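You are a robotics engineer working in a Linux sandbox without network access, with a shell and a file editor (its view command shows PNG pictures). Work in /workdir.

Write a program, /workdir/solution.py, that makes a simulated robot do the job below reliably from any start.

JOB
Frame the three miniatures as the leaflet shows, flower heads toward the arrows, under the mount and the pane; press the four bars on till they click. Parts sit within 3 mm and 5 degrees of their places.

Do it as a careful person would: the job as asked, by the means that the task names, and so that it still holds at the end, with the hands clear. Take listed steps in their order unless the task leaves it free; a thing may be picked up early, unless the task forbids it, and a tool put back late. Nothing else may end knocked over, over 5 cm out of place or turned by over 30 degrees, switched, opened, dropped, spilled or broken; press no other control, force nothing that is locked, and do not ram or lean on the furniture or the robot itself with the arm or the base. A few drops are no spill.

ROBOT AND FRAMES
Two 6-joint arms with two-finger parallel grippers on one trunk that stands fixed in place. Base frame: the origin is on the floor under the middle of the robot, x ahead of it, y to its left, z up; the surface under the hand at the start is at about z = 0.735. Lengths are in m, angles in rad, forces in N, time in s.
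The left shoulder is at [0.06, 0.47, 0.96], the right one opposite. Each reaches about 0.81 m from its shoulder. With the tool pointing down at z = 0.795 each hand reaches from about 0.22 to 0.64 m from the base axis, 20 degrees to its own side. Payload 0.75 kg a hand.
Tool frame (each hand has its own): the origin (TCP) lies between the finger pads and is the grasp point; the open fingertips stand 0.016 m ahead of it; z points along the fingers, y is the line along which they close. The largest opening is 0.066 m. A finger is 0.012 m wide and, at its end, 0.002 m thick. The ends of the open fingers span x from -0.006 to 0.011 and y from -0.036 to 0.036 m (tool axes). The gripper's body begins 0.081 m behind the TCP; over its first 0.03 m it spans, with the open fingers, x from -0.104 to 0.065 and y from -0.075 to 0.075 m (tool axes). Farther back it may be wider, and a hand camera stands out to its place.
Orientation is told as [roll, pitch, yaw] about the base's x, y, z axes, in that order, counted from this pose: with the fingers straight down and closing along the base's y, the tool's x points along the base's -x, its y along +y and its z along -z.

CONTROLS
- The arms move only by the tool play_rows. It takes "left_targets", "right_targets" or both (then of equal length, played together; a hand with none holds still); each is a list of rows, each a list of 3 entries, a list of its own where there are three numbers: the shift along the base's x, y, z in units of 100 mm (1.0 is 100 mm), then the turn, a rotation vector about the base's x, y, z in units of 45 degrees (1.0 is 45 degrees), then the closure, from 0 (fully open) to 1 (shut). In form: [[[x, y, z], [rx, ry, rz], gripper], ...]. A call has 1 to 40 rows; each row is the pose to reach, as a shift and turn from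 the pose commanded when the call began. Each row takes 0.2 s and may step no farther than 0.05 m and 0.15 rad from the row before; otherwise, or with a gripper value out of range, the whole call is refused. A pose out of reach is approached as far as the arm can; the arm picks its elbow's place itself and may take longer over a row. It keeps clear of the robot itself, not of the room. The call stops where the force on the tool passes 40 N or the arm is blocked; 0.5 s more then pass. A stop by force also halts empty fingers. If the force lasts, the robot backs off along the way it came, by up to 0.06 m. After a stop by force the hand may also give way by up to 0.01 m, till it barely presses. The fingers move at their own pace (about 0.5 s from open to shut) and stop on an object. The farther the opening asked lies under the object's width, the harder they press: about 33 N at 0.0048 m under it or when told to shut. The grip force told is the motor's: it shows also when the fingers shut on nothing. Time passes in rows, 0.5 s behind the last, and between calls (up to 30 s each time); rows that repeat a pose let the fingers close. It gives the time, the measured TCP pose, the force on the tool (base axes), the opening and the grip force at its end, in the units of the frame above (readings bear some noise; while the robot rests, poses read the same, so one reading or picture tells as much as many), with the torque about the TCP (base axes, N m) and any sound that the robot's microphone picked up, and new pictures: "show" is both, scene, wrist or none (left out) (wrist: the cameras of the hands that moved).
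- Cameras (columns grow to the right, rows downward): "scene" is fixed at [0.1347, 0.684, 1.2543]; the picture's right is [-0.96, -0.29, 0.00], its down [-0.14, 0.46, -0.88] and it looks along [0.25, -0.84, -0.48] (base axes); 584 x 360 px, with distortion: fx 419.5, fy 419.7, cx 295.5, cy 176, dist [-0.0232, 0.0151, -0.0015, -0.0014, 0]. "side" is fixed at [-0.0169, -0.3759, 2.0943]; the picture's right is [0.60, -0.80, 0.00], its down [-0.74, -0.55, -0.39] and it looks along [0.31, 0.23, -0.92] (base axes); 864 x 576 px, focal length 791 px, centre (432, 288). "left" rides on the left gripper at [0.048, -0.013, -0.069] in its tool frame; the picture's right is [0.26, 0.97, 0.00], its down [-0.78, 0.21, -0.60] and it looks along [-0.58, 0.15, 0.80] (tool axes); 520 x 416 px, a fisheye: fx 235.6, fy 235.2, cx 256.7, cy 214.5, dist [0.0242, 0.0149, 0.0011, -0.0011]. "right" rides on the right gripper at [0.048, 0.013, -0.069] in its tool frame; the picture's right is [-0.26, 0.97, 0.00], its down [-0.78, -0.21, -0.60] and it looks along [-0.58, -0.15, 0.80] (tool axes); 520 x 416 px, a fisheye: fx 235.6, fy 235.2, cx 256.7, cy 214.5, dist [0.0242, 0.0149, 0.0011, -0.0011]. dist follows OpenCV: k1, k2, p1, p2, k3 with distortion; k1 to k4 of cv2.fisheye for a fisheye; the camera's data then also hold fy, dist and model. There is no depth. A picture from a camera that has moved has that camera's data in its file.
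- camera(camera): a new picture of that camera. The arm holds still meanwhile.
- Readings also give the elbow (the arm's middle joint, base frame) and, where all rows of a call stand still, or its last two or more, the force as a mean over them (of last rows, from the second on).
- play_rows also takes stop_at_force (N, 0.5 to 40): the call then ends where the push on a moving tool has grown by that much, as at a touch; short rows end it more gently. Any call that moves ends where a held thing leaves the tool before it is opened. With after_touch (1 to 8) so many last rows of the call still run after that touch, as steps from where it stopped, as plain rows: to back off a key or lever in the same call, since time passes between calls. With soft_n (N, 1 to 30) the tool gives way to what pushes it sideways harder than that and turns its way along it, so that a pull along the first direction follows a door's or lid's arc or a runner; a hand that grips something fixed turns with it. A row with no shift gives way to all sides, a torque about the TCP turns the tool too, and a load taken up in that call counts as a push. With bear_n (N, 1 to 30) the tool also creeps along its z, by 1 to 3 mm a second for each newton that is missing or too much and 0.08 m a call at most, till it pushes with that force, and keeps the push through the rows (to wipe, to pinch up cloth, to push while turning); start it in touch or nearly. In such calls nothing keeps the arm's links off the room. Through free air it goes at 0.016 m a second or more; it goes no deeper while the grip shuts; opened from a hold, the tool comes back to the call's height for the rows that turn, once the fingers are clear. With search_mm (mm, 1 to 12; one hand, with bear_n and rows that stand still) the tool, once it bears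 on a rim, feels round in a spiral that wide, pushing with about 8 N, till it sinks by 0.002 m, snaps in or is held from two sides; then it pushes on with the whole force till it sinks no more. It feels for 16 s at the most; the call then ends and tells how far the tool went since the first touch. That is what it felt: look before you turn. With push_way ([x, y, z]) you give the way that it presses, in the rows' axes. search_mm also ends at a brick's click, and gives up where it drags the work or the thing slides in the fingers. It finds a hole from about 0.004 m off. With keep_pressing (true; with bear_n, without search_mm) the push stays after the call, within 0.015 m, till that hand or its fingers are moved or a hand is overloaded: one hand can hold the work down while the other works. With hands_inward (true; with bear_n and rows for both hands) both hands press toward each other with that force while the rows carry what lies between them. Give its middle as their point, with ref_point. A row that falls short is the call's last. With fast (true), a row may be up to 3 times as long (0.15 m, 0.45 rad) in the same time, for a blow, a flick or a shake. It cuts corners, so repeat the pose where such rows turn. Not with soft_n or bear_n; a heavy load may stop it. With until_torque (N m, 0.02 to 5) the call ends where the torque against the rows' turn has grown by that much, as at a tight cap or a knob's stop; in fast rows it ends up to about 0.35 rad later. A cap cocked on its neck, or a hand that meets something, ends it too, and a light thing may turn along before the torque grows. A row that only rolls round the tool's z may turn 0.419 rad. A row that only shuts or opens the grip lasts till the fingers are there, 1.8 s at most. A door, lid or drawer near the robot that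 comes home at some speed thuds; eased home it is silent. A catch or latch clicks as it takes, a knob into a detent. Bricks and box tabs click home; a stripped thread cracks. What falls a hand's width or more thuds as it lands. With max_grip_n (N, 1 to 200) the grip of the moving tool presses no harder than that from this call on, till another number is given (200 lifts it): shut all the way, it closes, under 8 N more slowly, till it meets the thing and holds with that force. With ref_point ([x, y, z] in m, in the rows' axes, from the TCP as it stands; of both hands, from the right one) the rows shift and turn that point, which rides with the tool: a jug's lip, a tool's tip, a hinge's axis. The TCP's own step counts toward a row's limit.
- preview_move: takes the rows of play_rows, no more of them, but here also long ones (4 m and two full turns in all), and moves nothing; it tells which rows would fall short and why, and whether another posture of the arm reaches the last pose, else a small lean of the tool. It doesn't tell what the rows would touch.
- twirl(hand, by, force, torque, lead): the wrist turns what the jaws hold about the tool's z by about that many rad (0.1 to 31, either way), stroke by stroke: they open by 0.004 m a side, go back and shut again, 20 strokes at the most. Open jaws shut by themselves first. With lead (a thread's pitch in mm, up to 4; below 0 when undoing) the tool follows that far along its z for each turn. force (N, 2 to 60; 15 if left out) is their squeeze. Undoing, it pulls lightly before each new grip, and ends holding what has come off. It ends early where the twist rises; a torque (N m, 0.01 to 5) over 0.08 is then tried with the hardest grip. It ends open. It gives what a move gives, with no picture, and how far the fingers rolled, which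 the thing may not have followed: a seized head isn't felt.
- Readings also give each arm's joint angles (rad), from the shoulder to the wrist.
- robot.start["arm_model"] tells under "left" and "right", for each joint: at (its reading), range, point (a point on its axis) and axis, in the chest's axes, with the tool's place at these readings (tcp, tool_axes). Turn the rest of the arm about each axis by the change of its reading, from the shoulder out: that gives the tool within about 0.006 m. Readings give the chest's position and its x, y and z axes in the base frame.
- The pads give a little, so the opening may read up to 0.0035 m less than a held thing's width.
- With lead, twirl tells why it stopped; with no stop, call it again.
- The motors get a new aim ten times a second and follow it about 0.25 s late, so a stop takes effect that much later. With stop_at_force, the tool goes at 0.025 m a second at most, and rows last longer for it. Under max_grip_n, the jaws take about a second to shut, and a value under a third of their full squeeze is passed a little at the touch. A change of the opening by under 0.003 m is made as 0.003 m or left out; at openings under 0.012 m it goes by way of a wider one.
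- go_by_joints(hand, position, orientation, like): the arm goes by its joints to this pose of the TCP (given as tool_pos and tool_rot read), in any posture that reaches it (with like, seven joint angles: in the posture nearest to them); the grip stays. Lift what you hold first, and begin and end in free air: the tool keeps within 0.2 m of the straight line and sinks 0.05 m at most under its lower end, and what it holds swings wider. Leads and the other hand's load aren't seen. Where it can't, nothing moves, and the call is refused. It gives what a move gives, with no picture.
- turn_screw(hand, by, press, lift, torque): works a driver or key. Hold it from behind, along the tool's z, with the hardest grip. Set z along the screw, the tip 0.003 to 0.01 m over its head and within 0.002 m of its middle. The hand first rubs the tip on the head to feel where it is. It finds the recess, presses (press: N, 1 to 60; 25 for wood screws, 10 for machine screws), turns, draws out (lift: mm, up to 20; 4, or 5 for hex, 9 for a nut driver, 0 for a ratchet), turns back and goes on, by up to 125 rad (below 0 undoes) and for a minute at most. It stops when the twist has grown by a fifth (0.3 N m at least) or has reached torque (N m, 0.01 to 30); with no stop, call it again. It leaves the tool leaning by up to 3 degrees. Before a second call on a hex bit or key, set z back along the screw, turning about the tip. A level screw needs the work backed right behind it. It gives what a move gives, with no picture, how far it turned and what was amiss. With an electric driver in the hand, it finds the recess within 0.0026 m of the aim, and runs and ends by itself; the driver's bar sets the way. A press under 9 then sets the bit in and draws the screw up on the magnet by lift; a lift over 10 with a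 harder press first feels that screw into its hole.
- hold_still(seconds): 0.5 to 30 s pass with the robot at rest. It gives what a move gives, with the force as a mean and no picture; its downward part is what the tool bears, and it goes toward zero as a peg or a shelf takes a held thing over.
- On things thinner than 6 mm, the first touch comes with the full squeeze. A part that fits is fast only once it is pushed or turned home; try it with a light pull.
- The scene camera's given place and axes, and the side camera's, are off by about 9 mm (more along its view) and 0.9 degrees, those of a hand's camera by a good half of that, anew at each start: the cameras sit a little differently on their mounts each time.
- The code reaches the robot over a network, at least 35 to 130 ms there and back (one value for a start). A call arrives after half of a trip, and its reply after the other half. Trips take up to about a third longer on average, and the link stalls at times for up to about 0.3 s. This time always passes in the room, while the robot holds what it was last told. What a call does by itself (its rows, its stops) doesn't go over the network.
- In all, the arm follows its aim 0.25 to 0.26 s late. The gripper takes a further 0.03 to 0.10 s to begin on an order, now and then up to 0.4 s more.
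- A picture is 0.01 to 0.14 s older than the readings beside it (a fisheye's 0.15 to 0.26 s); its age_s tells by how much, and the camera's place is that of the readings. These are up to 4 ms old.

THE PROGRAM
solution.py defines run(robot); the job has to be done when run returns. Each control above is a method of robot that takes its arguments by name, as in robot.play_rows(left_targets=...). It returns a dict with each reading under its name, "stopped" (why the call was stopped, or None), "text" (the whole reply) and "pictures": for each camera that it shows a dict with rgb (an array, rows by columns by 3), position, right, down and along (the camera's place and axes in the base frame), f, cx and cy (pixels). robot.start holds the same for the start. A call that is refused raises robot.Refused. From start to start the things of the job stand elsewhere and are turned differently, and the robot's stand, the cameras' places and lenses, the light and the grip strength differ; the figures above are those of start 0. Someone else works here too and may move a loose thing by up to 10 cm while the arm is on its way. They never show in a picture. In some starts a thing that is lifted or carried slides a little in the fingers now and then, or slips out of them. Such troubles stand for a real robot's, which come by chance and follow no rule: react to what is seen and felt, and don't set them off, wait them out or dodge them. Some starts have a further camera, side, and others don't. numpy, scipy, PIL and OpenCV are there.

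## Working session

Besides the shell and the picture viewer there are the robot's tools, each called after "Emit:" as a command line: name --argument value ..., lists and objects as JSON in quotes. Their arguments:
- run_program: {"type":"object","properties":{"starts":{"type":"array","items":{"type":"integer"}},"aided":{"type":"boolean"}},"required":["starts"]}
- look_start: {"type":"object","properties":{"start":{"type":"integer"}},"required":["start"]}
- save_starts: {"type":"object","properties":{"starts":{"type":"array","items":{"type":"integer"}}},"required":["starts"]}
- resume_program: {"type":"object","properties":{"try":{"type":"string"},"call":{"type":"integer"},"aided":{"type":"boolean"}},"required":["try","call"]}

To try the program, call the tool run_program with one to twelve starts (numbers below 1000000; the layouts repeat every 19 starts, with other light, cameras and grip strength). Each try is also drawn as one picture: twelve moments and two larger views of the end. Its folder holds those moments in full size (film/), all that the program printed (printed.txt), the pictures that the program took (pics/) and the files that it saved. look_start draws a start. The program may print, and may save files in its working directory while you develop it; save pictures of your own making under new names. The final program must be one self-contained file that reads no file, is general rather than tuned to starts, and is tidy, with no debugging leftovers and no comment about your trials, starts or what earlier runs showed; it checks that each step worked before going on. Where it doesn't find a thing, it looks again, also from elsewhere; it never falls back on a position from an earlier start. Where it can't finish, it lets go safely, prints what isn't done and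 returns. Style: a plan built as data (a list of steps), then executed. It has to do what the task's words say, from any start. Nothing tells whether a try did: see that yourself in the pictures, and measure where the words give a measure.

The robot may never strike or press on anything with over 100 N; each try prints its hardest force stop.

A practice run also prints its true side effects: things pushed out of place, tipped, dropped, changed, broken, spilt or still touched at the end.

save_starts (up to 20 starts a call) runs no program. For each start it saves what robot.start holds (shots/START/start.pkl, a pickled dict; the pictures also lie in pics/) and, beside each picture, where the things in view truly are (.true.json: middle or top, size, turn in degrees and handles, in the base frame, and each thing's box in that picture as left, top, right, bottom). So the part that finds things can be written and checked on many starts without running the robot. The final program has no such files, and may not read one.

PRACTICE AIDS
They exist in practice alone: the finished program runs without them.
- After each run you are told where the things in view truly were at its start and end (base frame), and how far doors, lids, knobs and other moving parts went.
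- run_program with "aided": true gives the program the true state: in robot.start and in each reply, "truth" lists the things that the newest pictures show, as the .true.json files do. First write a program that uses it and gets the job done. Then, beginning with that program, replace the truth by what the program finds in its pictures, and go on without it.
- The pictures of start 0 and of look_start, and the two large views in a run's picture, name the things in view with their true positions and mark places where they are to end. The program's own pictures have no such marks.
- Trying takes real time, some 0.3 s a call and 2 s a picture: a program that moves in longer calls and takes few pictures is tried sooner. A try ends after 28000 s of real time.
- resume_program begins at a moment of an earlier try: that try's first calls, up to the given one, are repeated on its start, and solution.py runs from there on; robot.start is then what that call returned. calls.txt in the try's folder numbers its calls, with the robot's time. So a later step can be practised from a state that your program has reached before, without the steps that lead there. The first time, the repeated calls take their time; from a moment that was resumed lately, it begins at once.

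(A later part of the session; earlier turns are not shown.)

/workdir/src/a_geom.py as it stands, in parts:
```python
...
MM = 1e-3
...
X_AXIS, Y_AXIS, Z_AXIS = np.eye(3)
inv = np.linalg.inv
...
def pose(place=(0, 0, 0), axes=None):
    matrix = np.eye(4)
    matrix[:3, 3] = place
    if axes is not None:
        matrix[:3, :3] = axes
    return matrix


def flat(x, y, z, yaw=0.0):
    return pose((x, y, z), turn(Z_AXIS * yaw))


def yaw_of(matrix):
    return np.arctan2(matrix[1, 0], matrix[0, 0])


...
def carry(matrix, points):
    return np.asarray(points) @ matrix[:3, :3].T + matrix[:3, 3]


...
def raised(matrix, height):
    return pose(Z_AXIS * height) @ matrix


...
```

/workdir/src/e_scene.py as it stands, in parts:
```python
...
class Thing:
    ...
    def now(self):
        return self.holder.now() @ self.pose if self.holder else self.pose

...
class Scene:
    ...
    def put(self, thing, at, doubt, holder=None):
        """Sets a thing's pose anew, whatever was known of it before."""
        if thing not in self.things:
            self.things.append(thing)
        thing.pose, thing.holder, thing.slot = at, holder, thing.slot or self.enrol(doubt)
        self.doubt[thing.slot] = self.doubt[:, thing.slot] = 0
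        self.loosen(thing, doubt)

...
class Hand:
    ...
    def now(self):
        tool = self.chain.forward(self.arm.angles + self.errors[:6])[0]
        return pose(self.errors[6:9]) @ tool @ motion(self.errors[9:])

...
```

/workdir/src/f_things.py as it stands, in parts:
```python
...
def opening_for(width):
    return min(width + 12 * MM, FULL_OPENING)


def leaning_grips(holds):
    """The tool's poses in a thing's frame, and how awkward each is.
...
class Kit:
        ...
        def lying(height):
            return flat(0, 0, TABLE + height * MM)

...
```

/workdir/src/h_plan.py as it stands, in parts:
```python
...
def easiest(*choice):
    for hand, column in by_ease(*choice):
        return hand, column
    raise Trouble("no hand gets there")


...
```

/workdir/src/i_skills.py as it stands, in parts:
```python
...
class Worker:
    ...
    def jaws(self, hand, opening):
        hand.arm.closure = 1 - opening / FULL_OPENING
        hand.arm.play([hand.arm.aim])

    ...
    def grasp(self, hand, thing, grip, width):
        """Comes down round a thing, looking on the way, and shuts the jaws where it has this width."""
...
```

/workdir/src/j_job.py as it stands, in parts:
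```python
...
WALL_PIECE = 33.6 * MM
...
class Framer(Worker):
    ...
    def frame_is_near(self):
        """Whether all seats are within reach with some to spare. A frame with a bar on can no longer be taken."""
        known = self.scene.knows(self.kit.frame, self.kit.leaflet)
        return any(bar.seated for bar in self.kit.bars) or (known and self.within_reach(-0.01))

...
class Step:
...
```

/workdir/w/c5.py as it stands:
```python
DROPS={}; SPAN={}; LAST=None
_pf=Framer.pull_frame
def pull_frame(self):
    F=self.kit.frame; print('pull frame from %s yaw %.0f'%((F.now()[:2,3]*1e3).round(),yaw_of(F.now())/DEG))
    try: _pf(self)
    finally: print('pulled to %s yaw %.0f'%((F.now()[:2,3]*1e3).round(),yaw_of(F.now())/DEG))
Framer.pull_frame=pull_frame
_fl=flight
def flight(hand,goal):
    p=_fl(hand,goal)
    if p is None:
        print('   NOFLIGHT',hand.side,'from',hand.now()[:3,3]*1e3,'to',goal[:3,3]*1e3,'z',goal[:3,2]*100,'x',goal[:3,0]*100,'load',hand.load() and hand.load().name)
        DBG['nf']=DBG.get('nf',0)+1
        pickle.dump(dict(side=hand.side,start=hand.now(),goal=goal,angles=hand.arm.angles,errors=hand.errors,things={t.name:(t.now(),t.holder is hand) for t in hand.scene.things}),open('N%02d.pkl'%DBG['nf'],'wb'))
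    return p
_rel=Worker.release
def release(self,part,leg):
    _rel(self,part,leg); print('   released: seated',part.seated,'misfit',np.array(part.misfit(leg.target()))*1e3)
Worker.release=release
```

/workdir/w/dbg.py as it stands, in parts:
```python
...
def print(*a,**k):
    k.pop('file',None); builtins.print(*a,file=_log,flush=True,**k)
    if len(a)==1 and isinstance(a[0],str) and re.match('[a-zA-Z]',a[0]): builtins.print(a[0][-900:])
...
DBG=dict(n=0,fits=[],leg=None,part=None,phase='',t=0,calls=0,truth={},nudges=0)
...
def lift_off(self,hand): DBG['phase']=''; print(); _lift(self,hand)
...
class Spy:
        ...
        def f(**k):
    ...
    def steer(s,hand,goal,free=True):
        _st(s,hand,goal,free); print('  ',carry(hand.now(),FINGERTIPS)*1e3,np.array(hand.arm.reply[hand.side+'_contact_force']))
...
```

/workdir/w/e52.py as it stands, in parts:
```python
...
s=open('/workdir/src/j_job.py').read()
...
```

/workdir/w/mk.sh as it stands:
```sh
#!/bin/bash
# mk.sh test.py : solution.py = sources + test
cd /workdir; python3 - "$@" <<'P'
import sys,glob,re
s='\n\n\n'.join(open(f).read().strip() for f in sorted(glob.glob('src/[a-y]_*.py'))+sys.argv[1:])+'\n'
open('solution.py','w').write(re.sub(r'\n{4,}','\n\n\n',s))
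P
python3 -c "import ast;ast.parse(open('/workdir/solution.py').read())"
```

```bash
cd /workdir; awk '/== pick pink/{f=1} f' runs/053_start332/log.txt | head -44 | cut -c1-200; echo ------; awk '/planted/{f=1} f' runs/053_start295/log.txt | head -70 | cut -c1-160; cat src/d_arm.py | sed -n 75,145p
```

```text
== pick pink miniature left grip [ 8.2  0.  17.2] lean 5 roll 0 on table from [246.1 272.7 745.7] to [246.1 272.7 745.7]
 L23 t=172 c64 n0 frame:112/0.98(2.9mm,0.5d) pink:55/1.00 pane:82/0.96(5.4mm,0.4d)
     tool [ 0.7 -0.3 73.8] [0.4 0.  0.1] w 54.0
 L24 t=175 c68 n0 frame:31/1.00 pink:74/1.00
     tool [ 0.1  0.3 25.1] [ 0.1 -0.  -0.2] w 54.0
 L25 t=176 c70 n0 frame:12/1.00 pink:83/1.00
     tool [0.1 0.2 9.4] [ 0.1 -0.3 -0.1] w 54.0
   >> c71 left hand out of reach, approached as far as the arm can: row 1 (row 1: the arm would meet the robot's body; short by 0.003 m and 0.0 rad)
plant: the left hand stopped: it could not reach its goal
== pick pink miniature left grip [ 5.4  0.  17.9] lean -5 roll 0 on table from [245.9 272.6 745.7] to [245.9 272.6 745.7]
 L26 t=180 c73 n1 frame:194/0.96 pink:56/1.00
     tool [ 1.6 -2.1 75.1] [-0.6 -0.5  0.3] w 54.0
 L27 t=182 c75 n0 frame:90/0.96 pink:74/1.00
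     tool [ 0.5 -0.5 25.8] [-0.4 -0.   0.1] w 54.0
 L28 t=183 c77 n0 frame:47/0.99 pink:81/1.00
     tool [-0.4 -0.3  9.5] [ 0.1  0.  -0.2] w 54.0
 L29 t=184 c79 n1 frame:29/1.00 pink:86/1.00
     tool [-0.1  0.4 -0.1] [ 0.3 -0.2 -0.3] w 54.0
 L30 t=184 c80 n0 frame:28/0.97 pink:86/1.00
     tool [-0.1  0.5 -0.4] [ 0.4 -0.2 -0.3] w 54.0
 L31 t=188 c84 n0 pink:65/1.00 frame:14/1.00
     held [ 0.2 -0.1  0.7] [-0.3  0.4  0.3] w 40.8
 L32 t=190 c88 n0 pink=:57/0.88 frame:69/0.98
     held [ 0.2 -0.1  0.7] [-0.3  0.4  0.3] w 40.8
== lay pink miniature left grip [ 5.2 -0.1 17.2] lean -5 roll 0 on frame from [246.5 272.3 776.4] to [344.6 115.3 749.2]
 L33 t=193 c90 n0 pink=:64/0.99 frame:254/0.96(1.0mm,0.1d)
     held [ 0. -0.  0.] [ 0. -0. -0.]  part [-2.8 -3.1 43.2] [-0.4  0.2 -0. ] F [-5.2  5.3  3.3] w 40.8
 L34 t=195 c92 n0 pink=:65/1.00 frame:291/0.91
     held [ 0. -0.  0.] [ 0. -0. -0.]  part [-0.2 -0.1 20.4] [ 0.1 -0.  -0.2] F [-6.8  9.9  3.8] w 40.8
 L35 t=198 c96 n1 pink=:65/1.00 frame:278/0.91
     held [ 0. -0.  0.] [ 0. -0. -0.]  part [0.  0.3 8.7] [-0.1  0.1 -0.2] F [-4.4  4.8  4.2] w 40.8
 L36 t=199 c98 n1 pink=:65/1.00 frame:277/0.96
     held [ 0. -0.  0.] [ 0. -0. -0.]  part [-0.8 -0.4  5.3] [-0.2  0.3  0.1] F [-5.6  6.5  3.3] w 40.8
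 L37 t=200 c100 n1 pink=:65/1.00 frame:270/0.96
     held [ 0. -0.  0.] [ 0. -0. -0.]  part [-0.2  0.2  4.4] [-0.1  0.2  0.2] F [-6.   5.5  8. ] w 40.8
 L38 t=202 c102 n1 pink=:65/1.00 frame:259/0.96
     held [ 0. -0.  0.] [ 0. -0. -0.]  part [-0.2  0.2  1.8] [-0.2  0.2  0.2] F [-4.   6.3  4.4] w 40.8
 L39 t=203 c104 n1 pink=:32/1.00 frame:257/0.96
     held [ 0. -0.  0.] [ 0. -0. -0.]  part [ 0.1  0.5 -0.4] [-0.1  0.2  0.2] F [-3.4  4.   4.8] w 40.8
   ->lower True
   TRUTH pink cosmos miniature [352. 115. 752.] -97.0 0
 L40 t=206 c107 n0 frame:312/0.95 pink:44/1.00  part [-0.   0.5 -0.9] [-0.3 -0.   0.1] F [-1.1  1.6 -7.8] w 49.9
   released: seated True misfit [ 0.6 -1.  -0.8]
Done.
------
planted at [569. 429.] wall 647
== rake pink miniature [569.4 429.2 735.2]
 L26 t=159 c85 n0 pink:29/1.00
   [569.3 424.7 760.9] [-6.1 -0.1  3.9]
   [568.5 423.9 754. ] [-8.1 -0.4  5.8]
   [568.5 423.8 747. ] [-9.2  0.5  7.3]
   [570.4 423.6 744.9] [-13.    0.3  11.2]
   [571.7 423.5 744.9] [-11.6   0.7  13.6]
   [573.1 423.4 744.6] [2.3 0.9 8.6]
   [572.8 423.4 744.5] [-0.5 -1.6  9.4]
   [572.5 423.5 744.6] [ 1.9 -1.3  8.7]
   [572.5 423.7 744.2] [-2.  -2.7 10.3]
   [577.3 424.2 744.6] [-13.7  -1.8  13. ]
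   [581.5 423.8 745. ] [-12.1   1.6  13.1]
   [586.1 423.8 744.7] [-11.4  -1.   10.7]
   [592.1 424.5 744.8] [-12.6  -1.   13.5]
   [596.9 424.9 745.1] [-12.6   0.   12. ]
   [602.  424.  744.8] [-13.1   0.2  12.3]
   [606.5 424.1 744.8] [-13.7  -1.9  10.3]
   [611.4 424.8 744.8] [-13.1  -2.   12.1]
   [612.3 425.8 784.9] [12.3  2.  -7. ]
plant: the pink miniature was drawn aside
   TRUTH pink cosmos miniature [616. 426. 738.] 93.0 0
 L27 t=192 c111 n4 
   found pink miniature [610.3 430.4 735.7] 93 tilt 1
lay the pink miniature in: the pink miniature cannot be got at where it seemed to lie
 L28 t=202 c115 n0 
   found pink miniature [610.5 430.7 735.8] 93 tilt 1
lay the pink miniature in: the pink miniature cannot be got at where it seemed to lie
 L29 t=210 c117 n0 
   found pink miniature [610.6 430.8 736. ] 93 tilt 1
lay the pink miniature in: the pink miniature cannot be got at where it seemed to lie
 L30 t=220 c121 n0 
   found pink miniature [610.3 430.  736.3] 93 tilt 0
== rake pink miniature [610.3 430.  736.3]
 L31 t=228 c125 n0 pink:28/1.00(1.2mm,0.5d)
   [609.7 425.  763.2] [-11.7  -1.3   5.9]
   [609.4 424.7 756.2] [-11.1  -0.2   6.1]
   [609.8 424.6 749.2] [-9.8 -2.1  6.9]
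   [611.5 424.8 745.5] [-10.6  -0.2   8. ]
   [613.5 424.8 745.4] [-8.4 -0.3 10.3]
   [613.8 424.8 745.4] [ 2.4 -0.1  6.8]
   [613.7 424.8 744.9] [-2.1 -0.6 10.1]
   [614.  424.9 745.3] [ 1.9 -1.8  7.8]
   [613.9 424.9 745.3] [ 1.5 -0.1  8.3]
   [611.8 425.4 744.8] [12.8 -0.4  2.7]
   [606.5 429.1 745.7] [12.9 -1.6 -5.3]
   [600.  431.2 745.8] [12.   0.9 -6. ]
   [596.1 431.7 744.6] [ 8.  -2.2  4.2]
   [593.  433.1 744.9] [ 8.8 -2.4  3. ]
   [586.1 435.4 745.6] [11.5 -1.6 -4.8]
   [583.5 436.1 744.6] [10.2 -2.   2.5]
   [578.4 439.3 745.6] [12.6 -0.6 -5.1]
   [578.  439.7 784.6] [12.   0.7 -8.8]
free what cannot be taken up: the pink miniature was drawn aside
   TRUTH pink cosmos miniature [587. 440. 738.] 94.0 0
 L32 t=265 c154 n7 
   found pink miniature [580.8 445.2 735.7] 94 tilt 0
== pick pink miniature left grip [ 0.   9.  16.6] lean 20 roll 0 on table from [580.8 445.2 735.7] to [580.8 445.2 735.7]
 L33 t=280 c158 n0 pink:54/1.00
     tool [-1.1 -1.3 75.5] [0.4 0.3 0.2] w 53.8
 L34 t=282 c160 n0 pink:74/1.00
     tool [-0.7  0.6 24. ] [ 0.2  0.4 -0. ] w 53.8
 L35 t=284 c163 n1 pink:84/1.00
     tool [-0.1 -0.7  7.8] [-0.5 -0.3 -0.2] w 53.8
 L36 t=285 c165 n1 pink:90/1.00
     tool [-0.8 -0.5 -0.4] [-0.5 -0.1 -0.3] w 53.8
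 L37 t=285 c166 n0 pink:90/1.00
     tool [-0.8 -0.6 -0.4] [-0.4 -0.1 -0.3] w 53.8
 L38 t=287 c168 n0 pink:65/1.00
    FRICTION = np.array([2.8, 8.8, 6.7, 2, 3, 2.3]) * 1e-3
    FRICTION_BY_LEVER = np.array([0, 23.3, 0, 0, 0, 0]) * 1e-3
    LOCAL_DOUBT = np.diag((np.array([1.5, 3, 2.5, 1.5, 1.5, 1.5]) * 1e-3) ** 2)

    def __init__(self, robot, side):
        self.robot, self.side = robot, side
        self.chain = Chain(robot.start, side)
        self.closure, self.snaps = 0.0, 0
        self.take(robot.start)
        self.aim = self.chain.forward(self.angles + 0.77 * self.SAG * self.chain.levers(self.angles))[0]
        self.learnt = np.zeros(18)
        self.doubt = block_diag(spread(0.7, 0.15), self.LOCAL_DOUBT, np.diag((0.15 * self.FRICTION) ** 2))

    def take(self, reply):
        axes = Rotation.from_euler("xyz", reply[f"{self.side}_tool_rot"]).as_matrix() @ POINTING_DOWN
        self.read = pose(reply[f"{self.side}_tool_pos"], axes)
        self.angles = self.chain.inverse(self.read, np.array(reply[f"{self.side}_joint angles"])[JOINTS])
        self.opening = reply[f"{self.side}_grip_width"]
        self.snaps += "snap" in reply["text"]
        self.reply = reply

    def trail(self, angles, ways):
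        """How far the joints trail while they slide these ways, and the rates of that with the learnt values."""
        (tool, rates), levers = self.chain.forward(angles), self.chain.levers(angles)
        rows = np.hstack([-np.linalg.solve(rates, block_diag(np.eye(3), tool[:3, :3])), np.eye(6), np.diag(ways)])
        friction = self.FRICTION + self.FRICTION_BY_LEVER * abs(levers)
        return self.SAG * levers + ways * friction + rows @ self.learnt, rows

    def play(self, aims):
        """Commands the poses one after another, with rows between them. Tells whether all were played."""
        rows, last = [], self.aim
        for aim in aims:
            step = gap(last, aim)
            count = int(max(norm(step[:3]) / 0.045, norm(step[3:]) / 0.14)) + 1
            rows += [moved(last, step * k / count) for k in range(1, count + 1)]
            last = aim
        for first in range(0, len(rows), 40):
            batch = rows[first:first + 40]
            steps = [gap(self.aim, row) for row in batch]
            targets = [[list(step[:3] * 10), list(step[3:] / (45 * DEG)), self.closure] for step in steps]
            self.take(self.robot.play_rows(**{f"{self.side}_targets": targets}))
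            self.aim = batch[-1]
            if self.reply["stopped"] or "out of reach" in self.reply["text"]:
                self.aim, self.learnt[:6] = self.read, 0
                self.doubt[:6, :6] += spread(8, 1)
                return False
        return True

    def learn(self, ways, swing):
        """Learns from the joints that slid. After a wide swing they come to rest anywhere within their friction."""
        trail, rows = self.trail(self.angles, ways)
        surprise, slid = self.chain.inverse(self.aim, self.angles) - self.angles - trail, abs(ways) > 0.9
        by_tool = inv(self.chain.forward(self.angles)[1])
        noise = by_tool @ spread(0.55, 0.1) @ by_tool.T + np.diag((0.7e-3 + min(swing / 0.05, 1) * self.FRICTION) ** 2)
        gain = self.doubt @ rows[slid].T @ inv((rows @ self.doubt @ rows.T + noise)[slid][:, slid])
        self.learnt += gain @ surprise[slid]
        self.doubt -= gain @ rows[slid] @ self.doubt

    def follow(self, path, free=True):
        """Runs through joint angles, a row each. In free air it learns from where it comes to rest."""
        swing, aims = abs(path[-1] - self.angles).max(), []
        kept = np.exp(-0.04 - swing / 0.25)
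        self.learnt[6:12] *= kept
        fade(self.doubt, slice(6, 12), kept, self.LOCAL_DOUBT)
        for last, angles in zip([self.angles] + path[:-1], path):
            ways = np.clip((angles - last) / 2e-4, -1, 1)
            aims.append(self.chain.forward(angles + self.trail(angles, ways)[0])[0])
        arrived = self.play(aims + aims[-1:])
        if arrived and free:
            self.learn(ways, swing)
        return arrived
```

```bash
cd /workdir; cat > w/c7.py <<'EOF'
LAST=None
def plant(f):
    K,S=f.kit,f.scene; frame=K.frame; DBG['planted']=True
    room=K.leaflet.now()[0,3]-carry(frame.now(),frame.shape.hull)[:,0].max()
    away=pose((min(room-.018,.098),-.012,0))
    grips,aw=leaning_grips([(0,np.pi/2,-39*MM,16*MM)]); grips=np.vstack([pose(u*X_AXIS)@grips for u in(-.03,.03)])
    hand,c=easiest(f.hands,np.array([frame.now()@grips,away@frame.now()@grips]),opening_for(WALL_PIECE),S.things,np.tile(aw,2))
    f.grasp(hand,frame,grips[c],WALL_PIECE); start=hand.now()
    f.steer(hand,raised(away@start,MM),free=False); f.jaws(hand,opening_for(WALL_PIECE))
    d=hand.now()@inv(start)@frame.pose; S.put(frame,flat(*d[:2,3],frame.pose[2,3],yaw_of(d)),frame.lying(3,3)); f.lift_off(hand)
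    print('planted at %s leaflet %.0f near %s'%((frame.now()[:2,3]*1e3).round(),K.leaflet.now()[0,3]*1e3,f.frame_is_near()))
_mp2=make_plan
def make_plan(f):
    plan=_mp2(f); k=[s.name for s in plan].index('lay the pink miniature in')+1
    return plan[:k]+[Step('plant',lambda:plant(f),lambda:DBG.get('planted'),1)]+plan[k:]
EOF
w/mk.sh w/dbg.py w/drop.py w/c5.py w/c7.py
```

```text
(no output)
```

Emit:
run_program --starts '[296,116,290,292,298,293]' --aided true

```text
start 296: the program ran to its end; ended at 816 s after 784 calls; force stops 0; side effects: none; picture: runs/054_start296/film.png
truly, at the start (base frame, m): triple picture frame middle [0.491, -0.13, 0.751], turned -107.0 degrees; pink cosmos miniature middle [0.425, 0.075, 0.749], turned -89.0 degrees; purple agapanthus miniature middle [0.422, 0.235, 0.749], turned -89.0 degrees; yellow daisy miniature middle [0.424, 0.155, 0.749], turned -89.0 degrees; green window mount middle [0.509, 0.156, 0.75], turned -89.0 degrees; clear pane middle [0.599, 0.158, 0.75], turned -89.0 degrees; long frame bar middle [0.54, -0.487, 0.747], turned 90.0 degrees; long frame bar middle [0.503, -0.422, 0.747], turned -93.0 degrees; short frame bar middle [0.442, -0.491, 0.747], turned -137.0 degrees; short frame bar middle [0.36, -0.315, 0.747], turned -126.0 degrees; board for frame bars middle [0.478, -0.421, 0.738], turned -93.0 degrees; board for pictures middle [0.509, 0.156, 0.742], turned -89.0 degrees; leaflet middle [0.716, -0.11, 0.882], turned -90.0 degrees
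truly, at the end (base frame, m): triple picture frame middle [0.468, -0.143, 0.751], turned -108.0 degrees; pink cosmos miniature middle [0.485, -0.086, 0.752], turned -108.0 degrees; purple agapanthus miniature middle [0.468, -0.143, 0.752], turned -108.0 degrees; yellow daisy miniature middle [0.45, -0.2, 0.752], turned -108.0 degrees; green window mount middle [0.468, -0.144, 0.756], turned -108.0 degrees; clear pane middle [0.468, -0.144, 0.758], turned -108.0 degrees; long frame bar middle [0.503, -0.154, 0.767], turned -108.0 degrees; long frame bar middle [0.433, -0.132, 0.767], turned -108.0 degrees; short frame bar middle [0.499, -0.046, 0.767], turned -108.0 degrees; short frame bar middle [0.437, -0.24, 0.767], turned -108.0 degrees; board for frame bars middle [0.478, -0.421, 0.738], turned -93.0 degrees; board for pictures middle [0.509, 0.156, 0.742], turned -89.0 degrees
planted at [ 557. -133.] leaflet 654 near False
pull frame from [ 557. -133.] yaw -106
pulled to [ 462. -134.] yaw -107
Done.
robot time 816 real 1276 cpu 115 looks 239

start 116: the program ran to its end; ended at 785 s after 817 calls; force stops 0; side effects: none; picture: runs/054_start116/film.png
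truly, at the start (base frame, m): triple picture frame middle [0.416, -0.122, 0.751], turned -86.0 degrees; pink cosmos miniature middle [0.306, 0.08, 0.749], turned -89.0 degrees; purple agapanthus miniature middle [0.302, 0.24, 0.749], turned -89.0 degrees; yellow daisy miniature middle [0.304, 0.16, 0.749], turned -89.0 degrees; green window mount middle [0.389, 0.162, 0.75], turned -89.0 degrees; clear pane middle [0.479, 0.164, 0.75], turned -89.0 degrees; long frame bar middle [0.553, -0.5, 0.746], turned -129.0 degrees; long frame bar middle [0.425, -0.438, 0.747], turned -93.0 degrees; short frame bar middle [0.289, -0.076, 0.741], turned -170.0 degrees; short frame bar middle [0.323, -0.3, 0.747], turned 102.0 degrees; leaflet middle [0.616, -0.132, 0.882], turned -91.0 degrees; board for pictures middle [0.389, 0.162, 0.742], turned -89.0 degrees; board for frame bars middle [0.4, -0.437, 0.738], turned -93.0 degrees
truly, at the end (base frame, m): triple picture frame middle [0.415, -0.13, 0.751], turned -87.0 degrees; pink cosmos miniature middle [0.411, -0.07, 0.752], turned -88.0 degrees; purple agapanthus miniature middle [0.414, -0.129, 0.752], turned -87.0 degrees; yellow daisy miniature middle [0.417, -0.19, 0.752], turned -87.0 degrees; green window mount middle [0.416, -0.129, 0.756], turned -87.0 degrees; clear pane middle [0.415, -0.13, 0.758], turned -87.0 degrees; long frame bar middle [0.378, -0.132, 0.767], turned -87.0 degrees; long frame bar middle [0.452, -0.128, 0.767], turned -87.0 degrees; short frame bar middle [0.42, -0.232, 0.767], turned -87.0 degrees; short frame bar middle [0.41, -0.028, 0.767], turned -87.0 degrees; board for frame bars middle [0.4, -0.437, 0.738], turned -93.0 degrees; board for pictures middle [0.389, 0.162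, 0.742], turned -89.0 degrees
planted at [ 484. -132.] leaflet 559 near False
pull frame from [ 484. -132.] yaw -86
pulled to [ 415. -133.] yaw -87
lay the first short bar in: the first short bar slid in the jaws
lay the first short bar in: the first short bar slid in the jaws
lay the second short bar in: the second short bar slid in the jaws
lay the second short bar in: the second short bar slid in the jaws
Done.
robot time 785 real 1334 cpu 121 looks 258

start 290: the program ran to its end; ended at 778 s after 700 calls; force stops 0; side effects: none; picture: runs/054_start290/film.png
truly, at the start (base frame, m): triple picture frame middle [0.412, -0.073, 0.751], turned -91.0 degrees; pink cosmos miniature middle [0.31, 0.134, 0.749], turned -94.0 degrees; purple agapanthus miniature middle [0.322, 0.293, 0.749], turned -94.0 degrees; yellow daisy miniature middle [0.316, 0.213, 0.749], turned -94.0 degrees; green window mount middle [0.401, 0.207, 0.75], turned -94.0 degrees; clear pane middle [0.491, 0.2, 0.75], turned -94.0 degrees; long frame bar middle [0.244, -0.378, 0.741], turned 89.0 degrees; long frame bar middle [0.425, -0.37, 0.747], turned -90.0 degrees; short frame bar middle [0.532, -0.37, 0.745], turned -172.0 degrees; short frame bar middle [0.364, -0.287, 0.747], turned -81.0 degrees; board for pictures middle [0.401, 0.207, 0.742], turned -94.0 degrees; leaflet middle [0.615, -0.081, 0.882], turned -89.0 degrees; board for frame bars middle [0.4, -0.37, 0.738], turned -90.0 degrees
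truly, at the end (base frame, m): triple picture frame middle [0.414, -0.065, 0.751], turned -92.0 degrees; pink cosmos miniature middle [0.415, -0.005, 0.752], turned -91.0 degrees; purple agapanthus miniature middle [0.414, -0.065, 0.752], turned -92.0 degrees; yellow daisy miniature middle [0.413, -0.126, 0.752], turned -91.0 degrees; green window mount middle [0.413, -0.064, 0.756], turned -91.0 degrees; clear pane middle [0.415, -0.065, 0.758], turned -91.0 degrees; long frame bar middle [0.451, -0.066, 0.767], turned -92.0 degrees; long frame bar middle [0.377, -0.064, 0.767], turned -91.0 degrees; short frame bar middle [0.417, 0.037, 0.767], turned 89.0 degrees; short frame bar middle [0.411, -0.167, 0.767], turned 89.0 degrees; board for frame bars middle [0.4, -0.37, 0.738], turned -90.0 degrees; board for pictures middle [0.401, 0.207, 0.742], turned -94.0 degrees
plant: no hand gets there
Done.
robot time 778 real 1252 cpu 121 looks 209

start 292: the program ran to its end; ended at 690 s after 596 calls; force stops 0; side effects: none; picture: runs/054_start292/film.png
truly, at the start (base frame, m): triple picture frame middle [0.473, 0.077, 0.751], turned -95.0 degrees; pink cosmos miniature middle [0.38, 0.283, 0.749], turned -85.0 degrees; purple agapanthus miniature middle [0.366, 0.442, 0.749], turned -85.0 degrees; yellow daisy miniature middle [0.373, 0.363, 0.749], turned -85.0 degrees; green window mount middle [0.458, 0.37, 0.75], turned -85.0 degrees; clear pane middle [0.547, 0.377, 0.75], turned -85.0 degrees; long frame bar middle [0.617, -0.18, 0.746], turned -179.0 degrees; long frame bar middle [0.475, -0.22, 0.747], turned -90.0 degrees; short frame bar middle [0.307, -0.222, 0.745], turned 113.0 degrees; short frame bar middle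 [0.324, 0.022, 0.741], turned 156.0 degrees; board for frame bars middle [0.45, -0.22, 0.738], turned -90.0 degrees; board for pictures middle [0.458, 0.37, 0.742], turned -85.0 degrees; leaflet middle [0.672, 0.065, 0.882], turned -90.0 degrees
truly, at the end (base frame, m): triple picture frame middle [0.457, 0.064, 0.751], turned -94.0 degrees; pink cosmos miniature middle [0.461, 0.124, 0.752], turned -94.0 degrees; purple agapanthus miniature middle [0.458, 0.064, 0.752], turned -94.0 degrees; yellow daisy miniature middle [0.452, 0.005, 0.752], turned -94.0 degrees; green window mount middle [0.457, 0.064, 0.756], turned 86.0 degrees; clear pane middle [0.456, 0.066, 0.758], turned -94.0 degrees; long frame bar middle [0.494, 0.062, 0.767], turned -94.0 degrees; long frame bar middle [0.42, 0.067, 0.767], turned -94.0 degrees; short frame bar middle [0.449, -0.037, 0.767], turned -94.0 degrees; short frame bar middle [0.465, 0.166, 0.767], turned -95.0 degrees; board for pictures middle [0.458, 0.37, 0.742], turned -85.0 degrees; board for frame bars middle [0.45, -0.22, 0.738], turned -90.0 degrees
planted at [539.  72.] leaflet 616 near False
pull frame from [539.  72.] yaw -94
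pulled to [460.  71.] yaw -94
Done.
robot time 690 real 1043 cpu 134 looks 186

start 298: the program ran to its end; ended at 655 s after 621 calls; force stops 0; side effects: none; picture: runs/054_start298/film.png
truly, at the start (base frame, m): triple picture frame middle [0.464, -0.032, 0.751], turned -88.0 degrees; pink cosmos miniature middle [0.378, 0.164, 0.749], turned -81.0 degrees; purple agapanthus miniature middle [0.353, 0.322, 0.749], turned -81.0 degrees; yellow daisy miniature middle [0.365, 0.243, 0.749], turned -81.0 degrees; green window mount middle [0.449, 0.256, 0.75], turned -81.0 degrees; clear pane middle [0.538, 0.27, 0.75], turned -81.0 degrees; long frame bar middle [0.558, -0.257, 0.747], turned -87.0 degrees; long frame bar middle [0.471, -0.307, 0.747], turned -89.0 degrees; short frame bar middle [0.305, -0.121, 0.741], turned -96.0 degrees; short frame bar middle [0.28, -0.268, 0.741], turned 21.0 degrees; board for pictures middle [0.449, 0.256, 0.742], turned -81.0 degrees; board for frame bars middle [0.446, -0.307, 0.738], turned -89.0 degrees; leaflet middle [0.672, -0.035, 0.882], turned -90.0 degrees
truly, at the end (base frame, m): triple picture frame middle [0.466, -0.031, 0.751], turned -88.0 degrees; pink cosmos miniature middle [0.465, 0.029, 0.752], turned -88.0 degrees; purple agapanthus miniature middle [0.466, -0.031, 0.752], turned -88.0 degrees; yellow daisy miniature middle [0.468, -0.091, 0.752], turned -88.0 degrees; green window mount middle [0.467, -0.031, 0.756], turned -88.0 degrees; clear pane middle [0.466, -0.032, 0.758], turned -88.0 degrees; long frame bar middle [0.429, -0.032, 0.767], turned -88.0 degrees; long frame bar middle [0.503, -0.03, 0.767], turned 92.0 degrees; short frame bar middle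 [0.469, -0.133, 0.767], turned 92.0 degrees; short frame bar middle [0.462, 0.071, 0.767], turned -88.0 degrees; board for frame bars middle [0.446, -0.307, 0.738], turned -89.0 degrees; board for pictures middle [0.449, 0.256, 0.742], turned -81.0 degrees
plant: no hand gets there
Done.
robot time 655 real 1007 cpu 120 looks 203

start 293: the program ran to its end; ended at 826 s after 726 calls; force stops 0; side effects: none; picture: runs/054_start293/film.png
truly, at the start (base frame, m): triple picture frame middle [0.395, 0.066, 0.751], turned -88.0 degrees; pink cosmos miniature middle [0.308, 0.275, 0.749], turned -85.0 degrees; purple agapanthus miniature middle [0.293, 0.435, 0.749], turned -85.0 degrees; yellow daisy miniature middle [0.301, 0.355, 0.749], turned -85.0 degrees; green window mount middle [0.385, 0.363, 0.75], turned -85.0 degrees; clear pane middle [0.475, 0.371, 0.75], turned -85.0 degrees; long frame bar middle [0.248, -0.218, 0.741], turned 92.0 degrees; long frame bar middle [0.425, -0.22, 0.747], turned -90.0 degrees; short frame bar middle [0.48, -0.104, 0.747], turned -123.0 degrees; short frame bar middle [0.498, -0.198, 0.747], turned 100.0 degrees; board for frame bars middle [0.4, -0.22, 0.738], turned -90.0 degrees; board for pictures middle [0.385, 0.363, 0.742], turned -85.0 degrees; leaflet middle [0.622, 0.065, 0.882], turned -90.0 degrees
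truly, at the end (base frame, m): triple picture frame middle [0.425, 0.056, 0.751], turned -87.0 degrees; pink cosmos miniature middle [0.422, 0.116, 0.752], turned -88.0 degrees; purple agapanthus miniature middle [0.424, 0.057, 0.752], turned -87.0 degrees; yellow daisy miniature middle [0.427, -0.004, 0.752], turned -87.0 degrees; green window mount middle [0.424, 0.056, 0.756], turned 92.0 degrees; clear pane middle [0.424, 0.056, 0.758], turned 92.0 degrees; long frame bar middle [0.388, 0.055, 0.767], turned 93.0 degrees; long frame bar middle [0.462, 0.058, 0.767], turned -87.0 degrees; short frame bar middle [0.429, -0.046, 0.767], turned -88.0 degrees; short frame bar middle [0.42, 0.158, 0.767], turned -87.0 degrees; board for pictures middle [0.385, 0.363, 0.742], turned -85.0 degrees; board for frame bars middle [0.4, -0.22, 0.738], turned -90.0 degrees
planted at [493.  52.] leaflet 562 near False
pull frame from [493.  52.] yaw -88
pulled to [424.  54.] yaw -88
lay the mount in: the mount slipped out of the left hand
lay the pane in: the pane slid in the jaws
lay the second short bar in: the second short bar slid in the jaws
Done.
robot time 826 real 1297 cpu 128 looks 217
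```

```bash
cd /workdir; ls; ls src w; cat w/mk.sh; wc -l src/*.py
```

```text
pics
runs
shots
solution.py
src
start0
w
src:
a_geom.py
b_shapes.py
c_track.py
d_arm.py
e_scene.py
f_things.py
g_move.py
h_plan.py
i_skills.py
j_job.py

w:
a.png
a0.png
an1.py
an2.py
b.png
ba.py
ba1.py
base0.py
c1.py
c2.py
c3.py
c4.py
c5.py
c6.py
c7.py
cam.py
cm.py
d0.py
dbg.py
dev.py
drop.py
e40.py
e41.py
e42.py
e50.py
e52.py
e53.py
e54.py
ed.py
eyes.pkl
f1.py
f2.py
f3.py
f4.py
f5.py
f6.py
f7.py
f8.py
final_027.py
final_033.py
final_039.py
final_042.py
final_046.py
final_049.py
final_051.py
fr1.py
fr2.py
fr3.py
fr4.py
fr5.py
fr6.py
fr7.py
frD.pkl
frS.pkl
g1.py
g2.py
g3.py
g4.py
g5.py
g6.py
g7.py
g8.py
g9.py
h1.py
h2.py
h3.py
h4.py
h5.py
hb.pkl
hb0.py
hb1.py
k1.py
k10.py
k11.py
k2.py
k3.py
k4.py
k5.py
k6.py
k7.py
k8.py
k9.py
kin.pkl
kin.py
lf.py
lg.sh
lk.py
lp.py
m1.pkl
m1.png
m1.py
m2.png
m2.py
m3.py
mk.sh
mont.py
mv.py
mv2.py
mv3.py
o1.txt
o2.txt
old
old10
old11
old12
old13
old14
old15
old2
old3
old4
old5
old6
old7
old8
old9
p1.py
p1a.txt
p1b.txt
p1n.py
p2.py
pl.sh
plot.py
q1.py
q2.py
q3.py
q4.py
q5.py
q6.py
q7.py
q7a.txt
q7b.txt
q8.py
res.py
res124.py
rp.py
rp215.py
rp218.py
rp218b.py
s1.py
s2.py
s3.py
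s4.pkl
s4.py
sb.py
sb2.py
scenes.png
sec.sh
sh.py
shim.py
side0.png
side1.png
side2.png
side3.png
st.py
t1.py
t2.py
tr.py
truth.txt
u0.py
u1.py
u2.py
u3.py
u4.py
wl.py
x1.py
x10.py
x11.py
x12.py
x13.py
x2.py
x3.py
x4.py
x5.py
x6.py
x7.py
x8.py
x9.py
y1.py
y2.py
y3.py
y4.py
y4a.txt
y4b.txt
zoom.py
#!/bin/bash
# mk.sh test.py : solution.py = sources + test
cd /workdir; python3 - "$@" <<'P'
import sys,glob,re
s='\n\n\n'.join(open(f).read().strip() for f in sorted(glob.glob('src/[a-y]_*.py'))+sys.argv[1:])+'\n'
open('solution.py','w').write(re.sub(r'\n{4,}','\n\n\n',s))
P
python3 -c "import ast;ast.parse(open('/workdir/solution.py').read())"
   120 src/a_geom.py
   301 src/b_shapes.py
   304 src/c_track.py
   145 src/d_arm.py
   276 src/e_scene.py
   288 src/f_things.py
    84 src/g_move.py
   270 src/h_plan.py
   321 src/i_skills.py
   334 src/j_job.py
  2443 total
```

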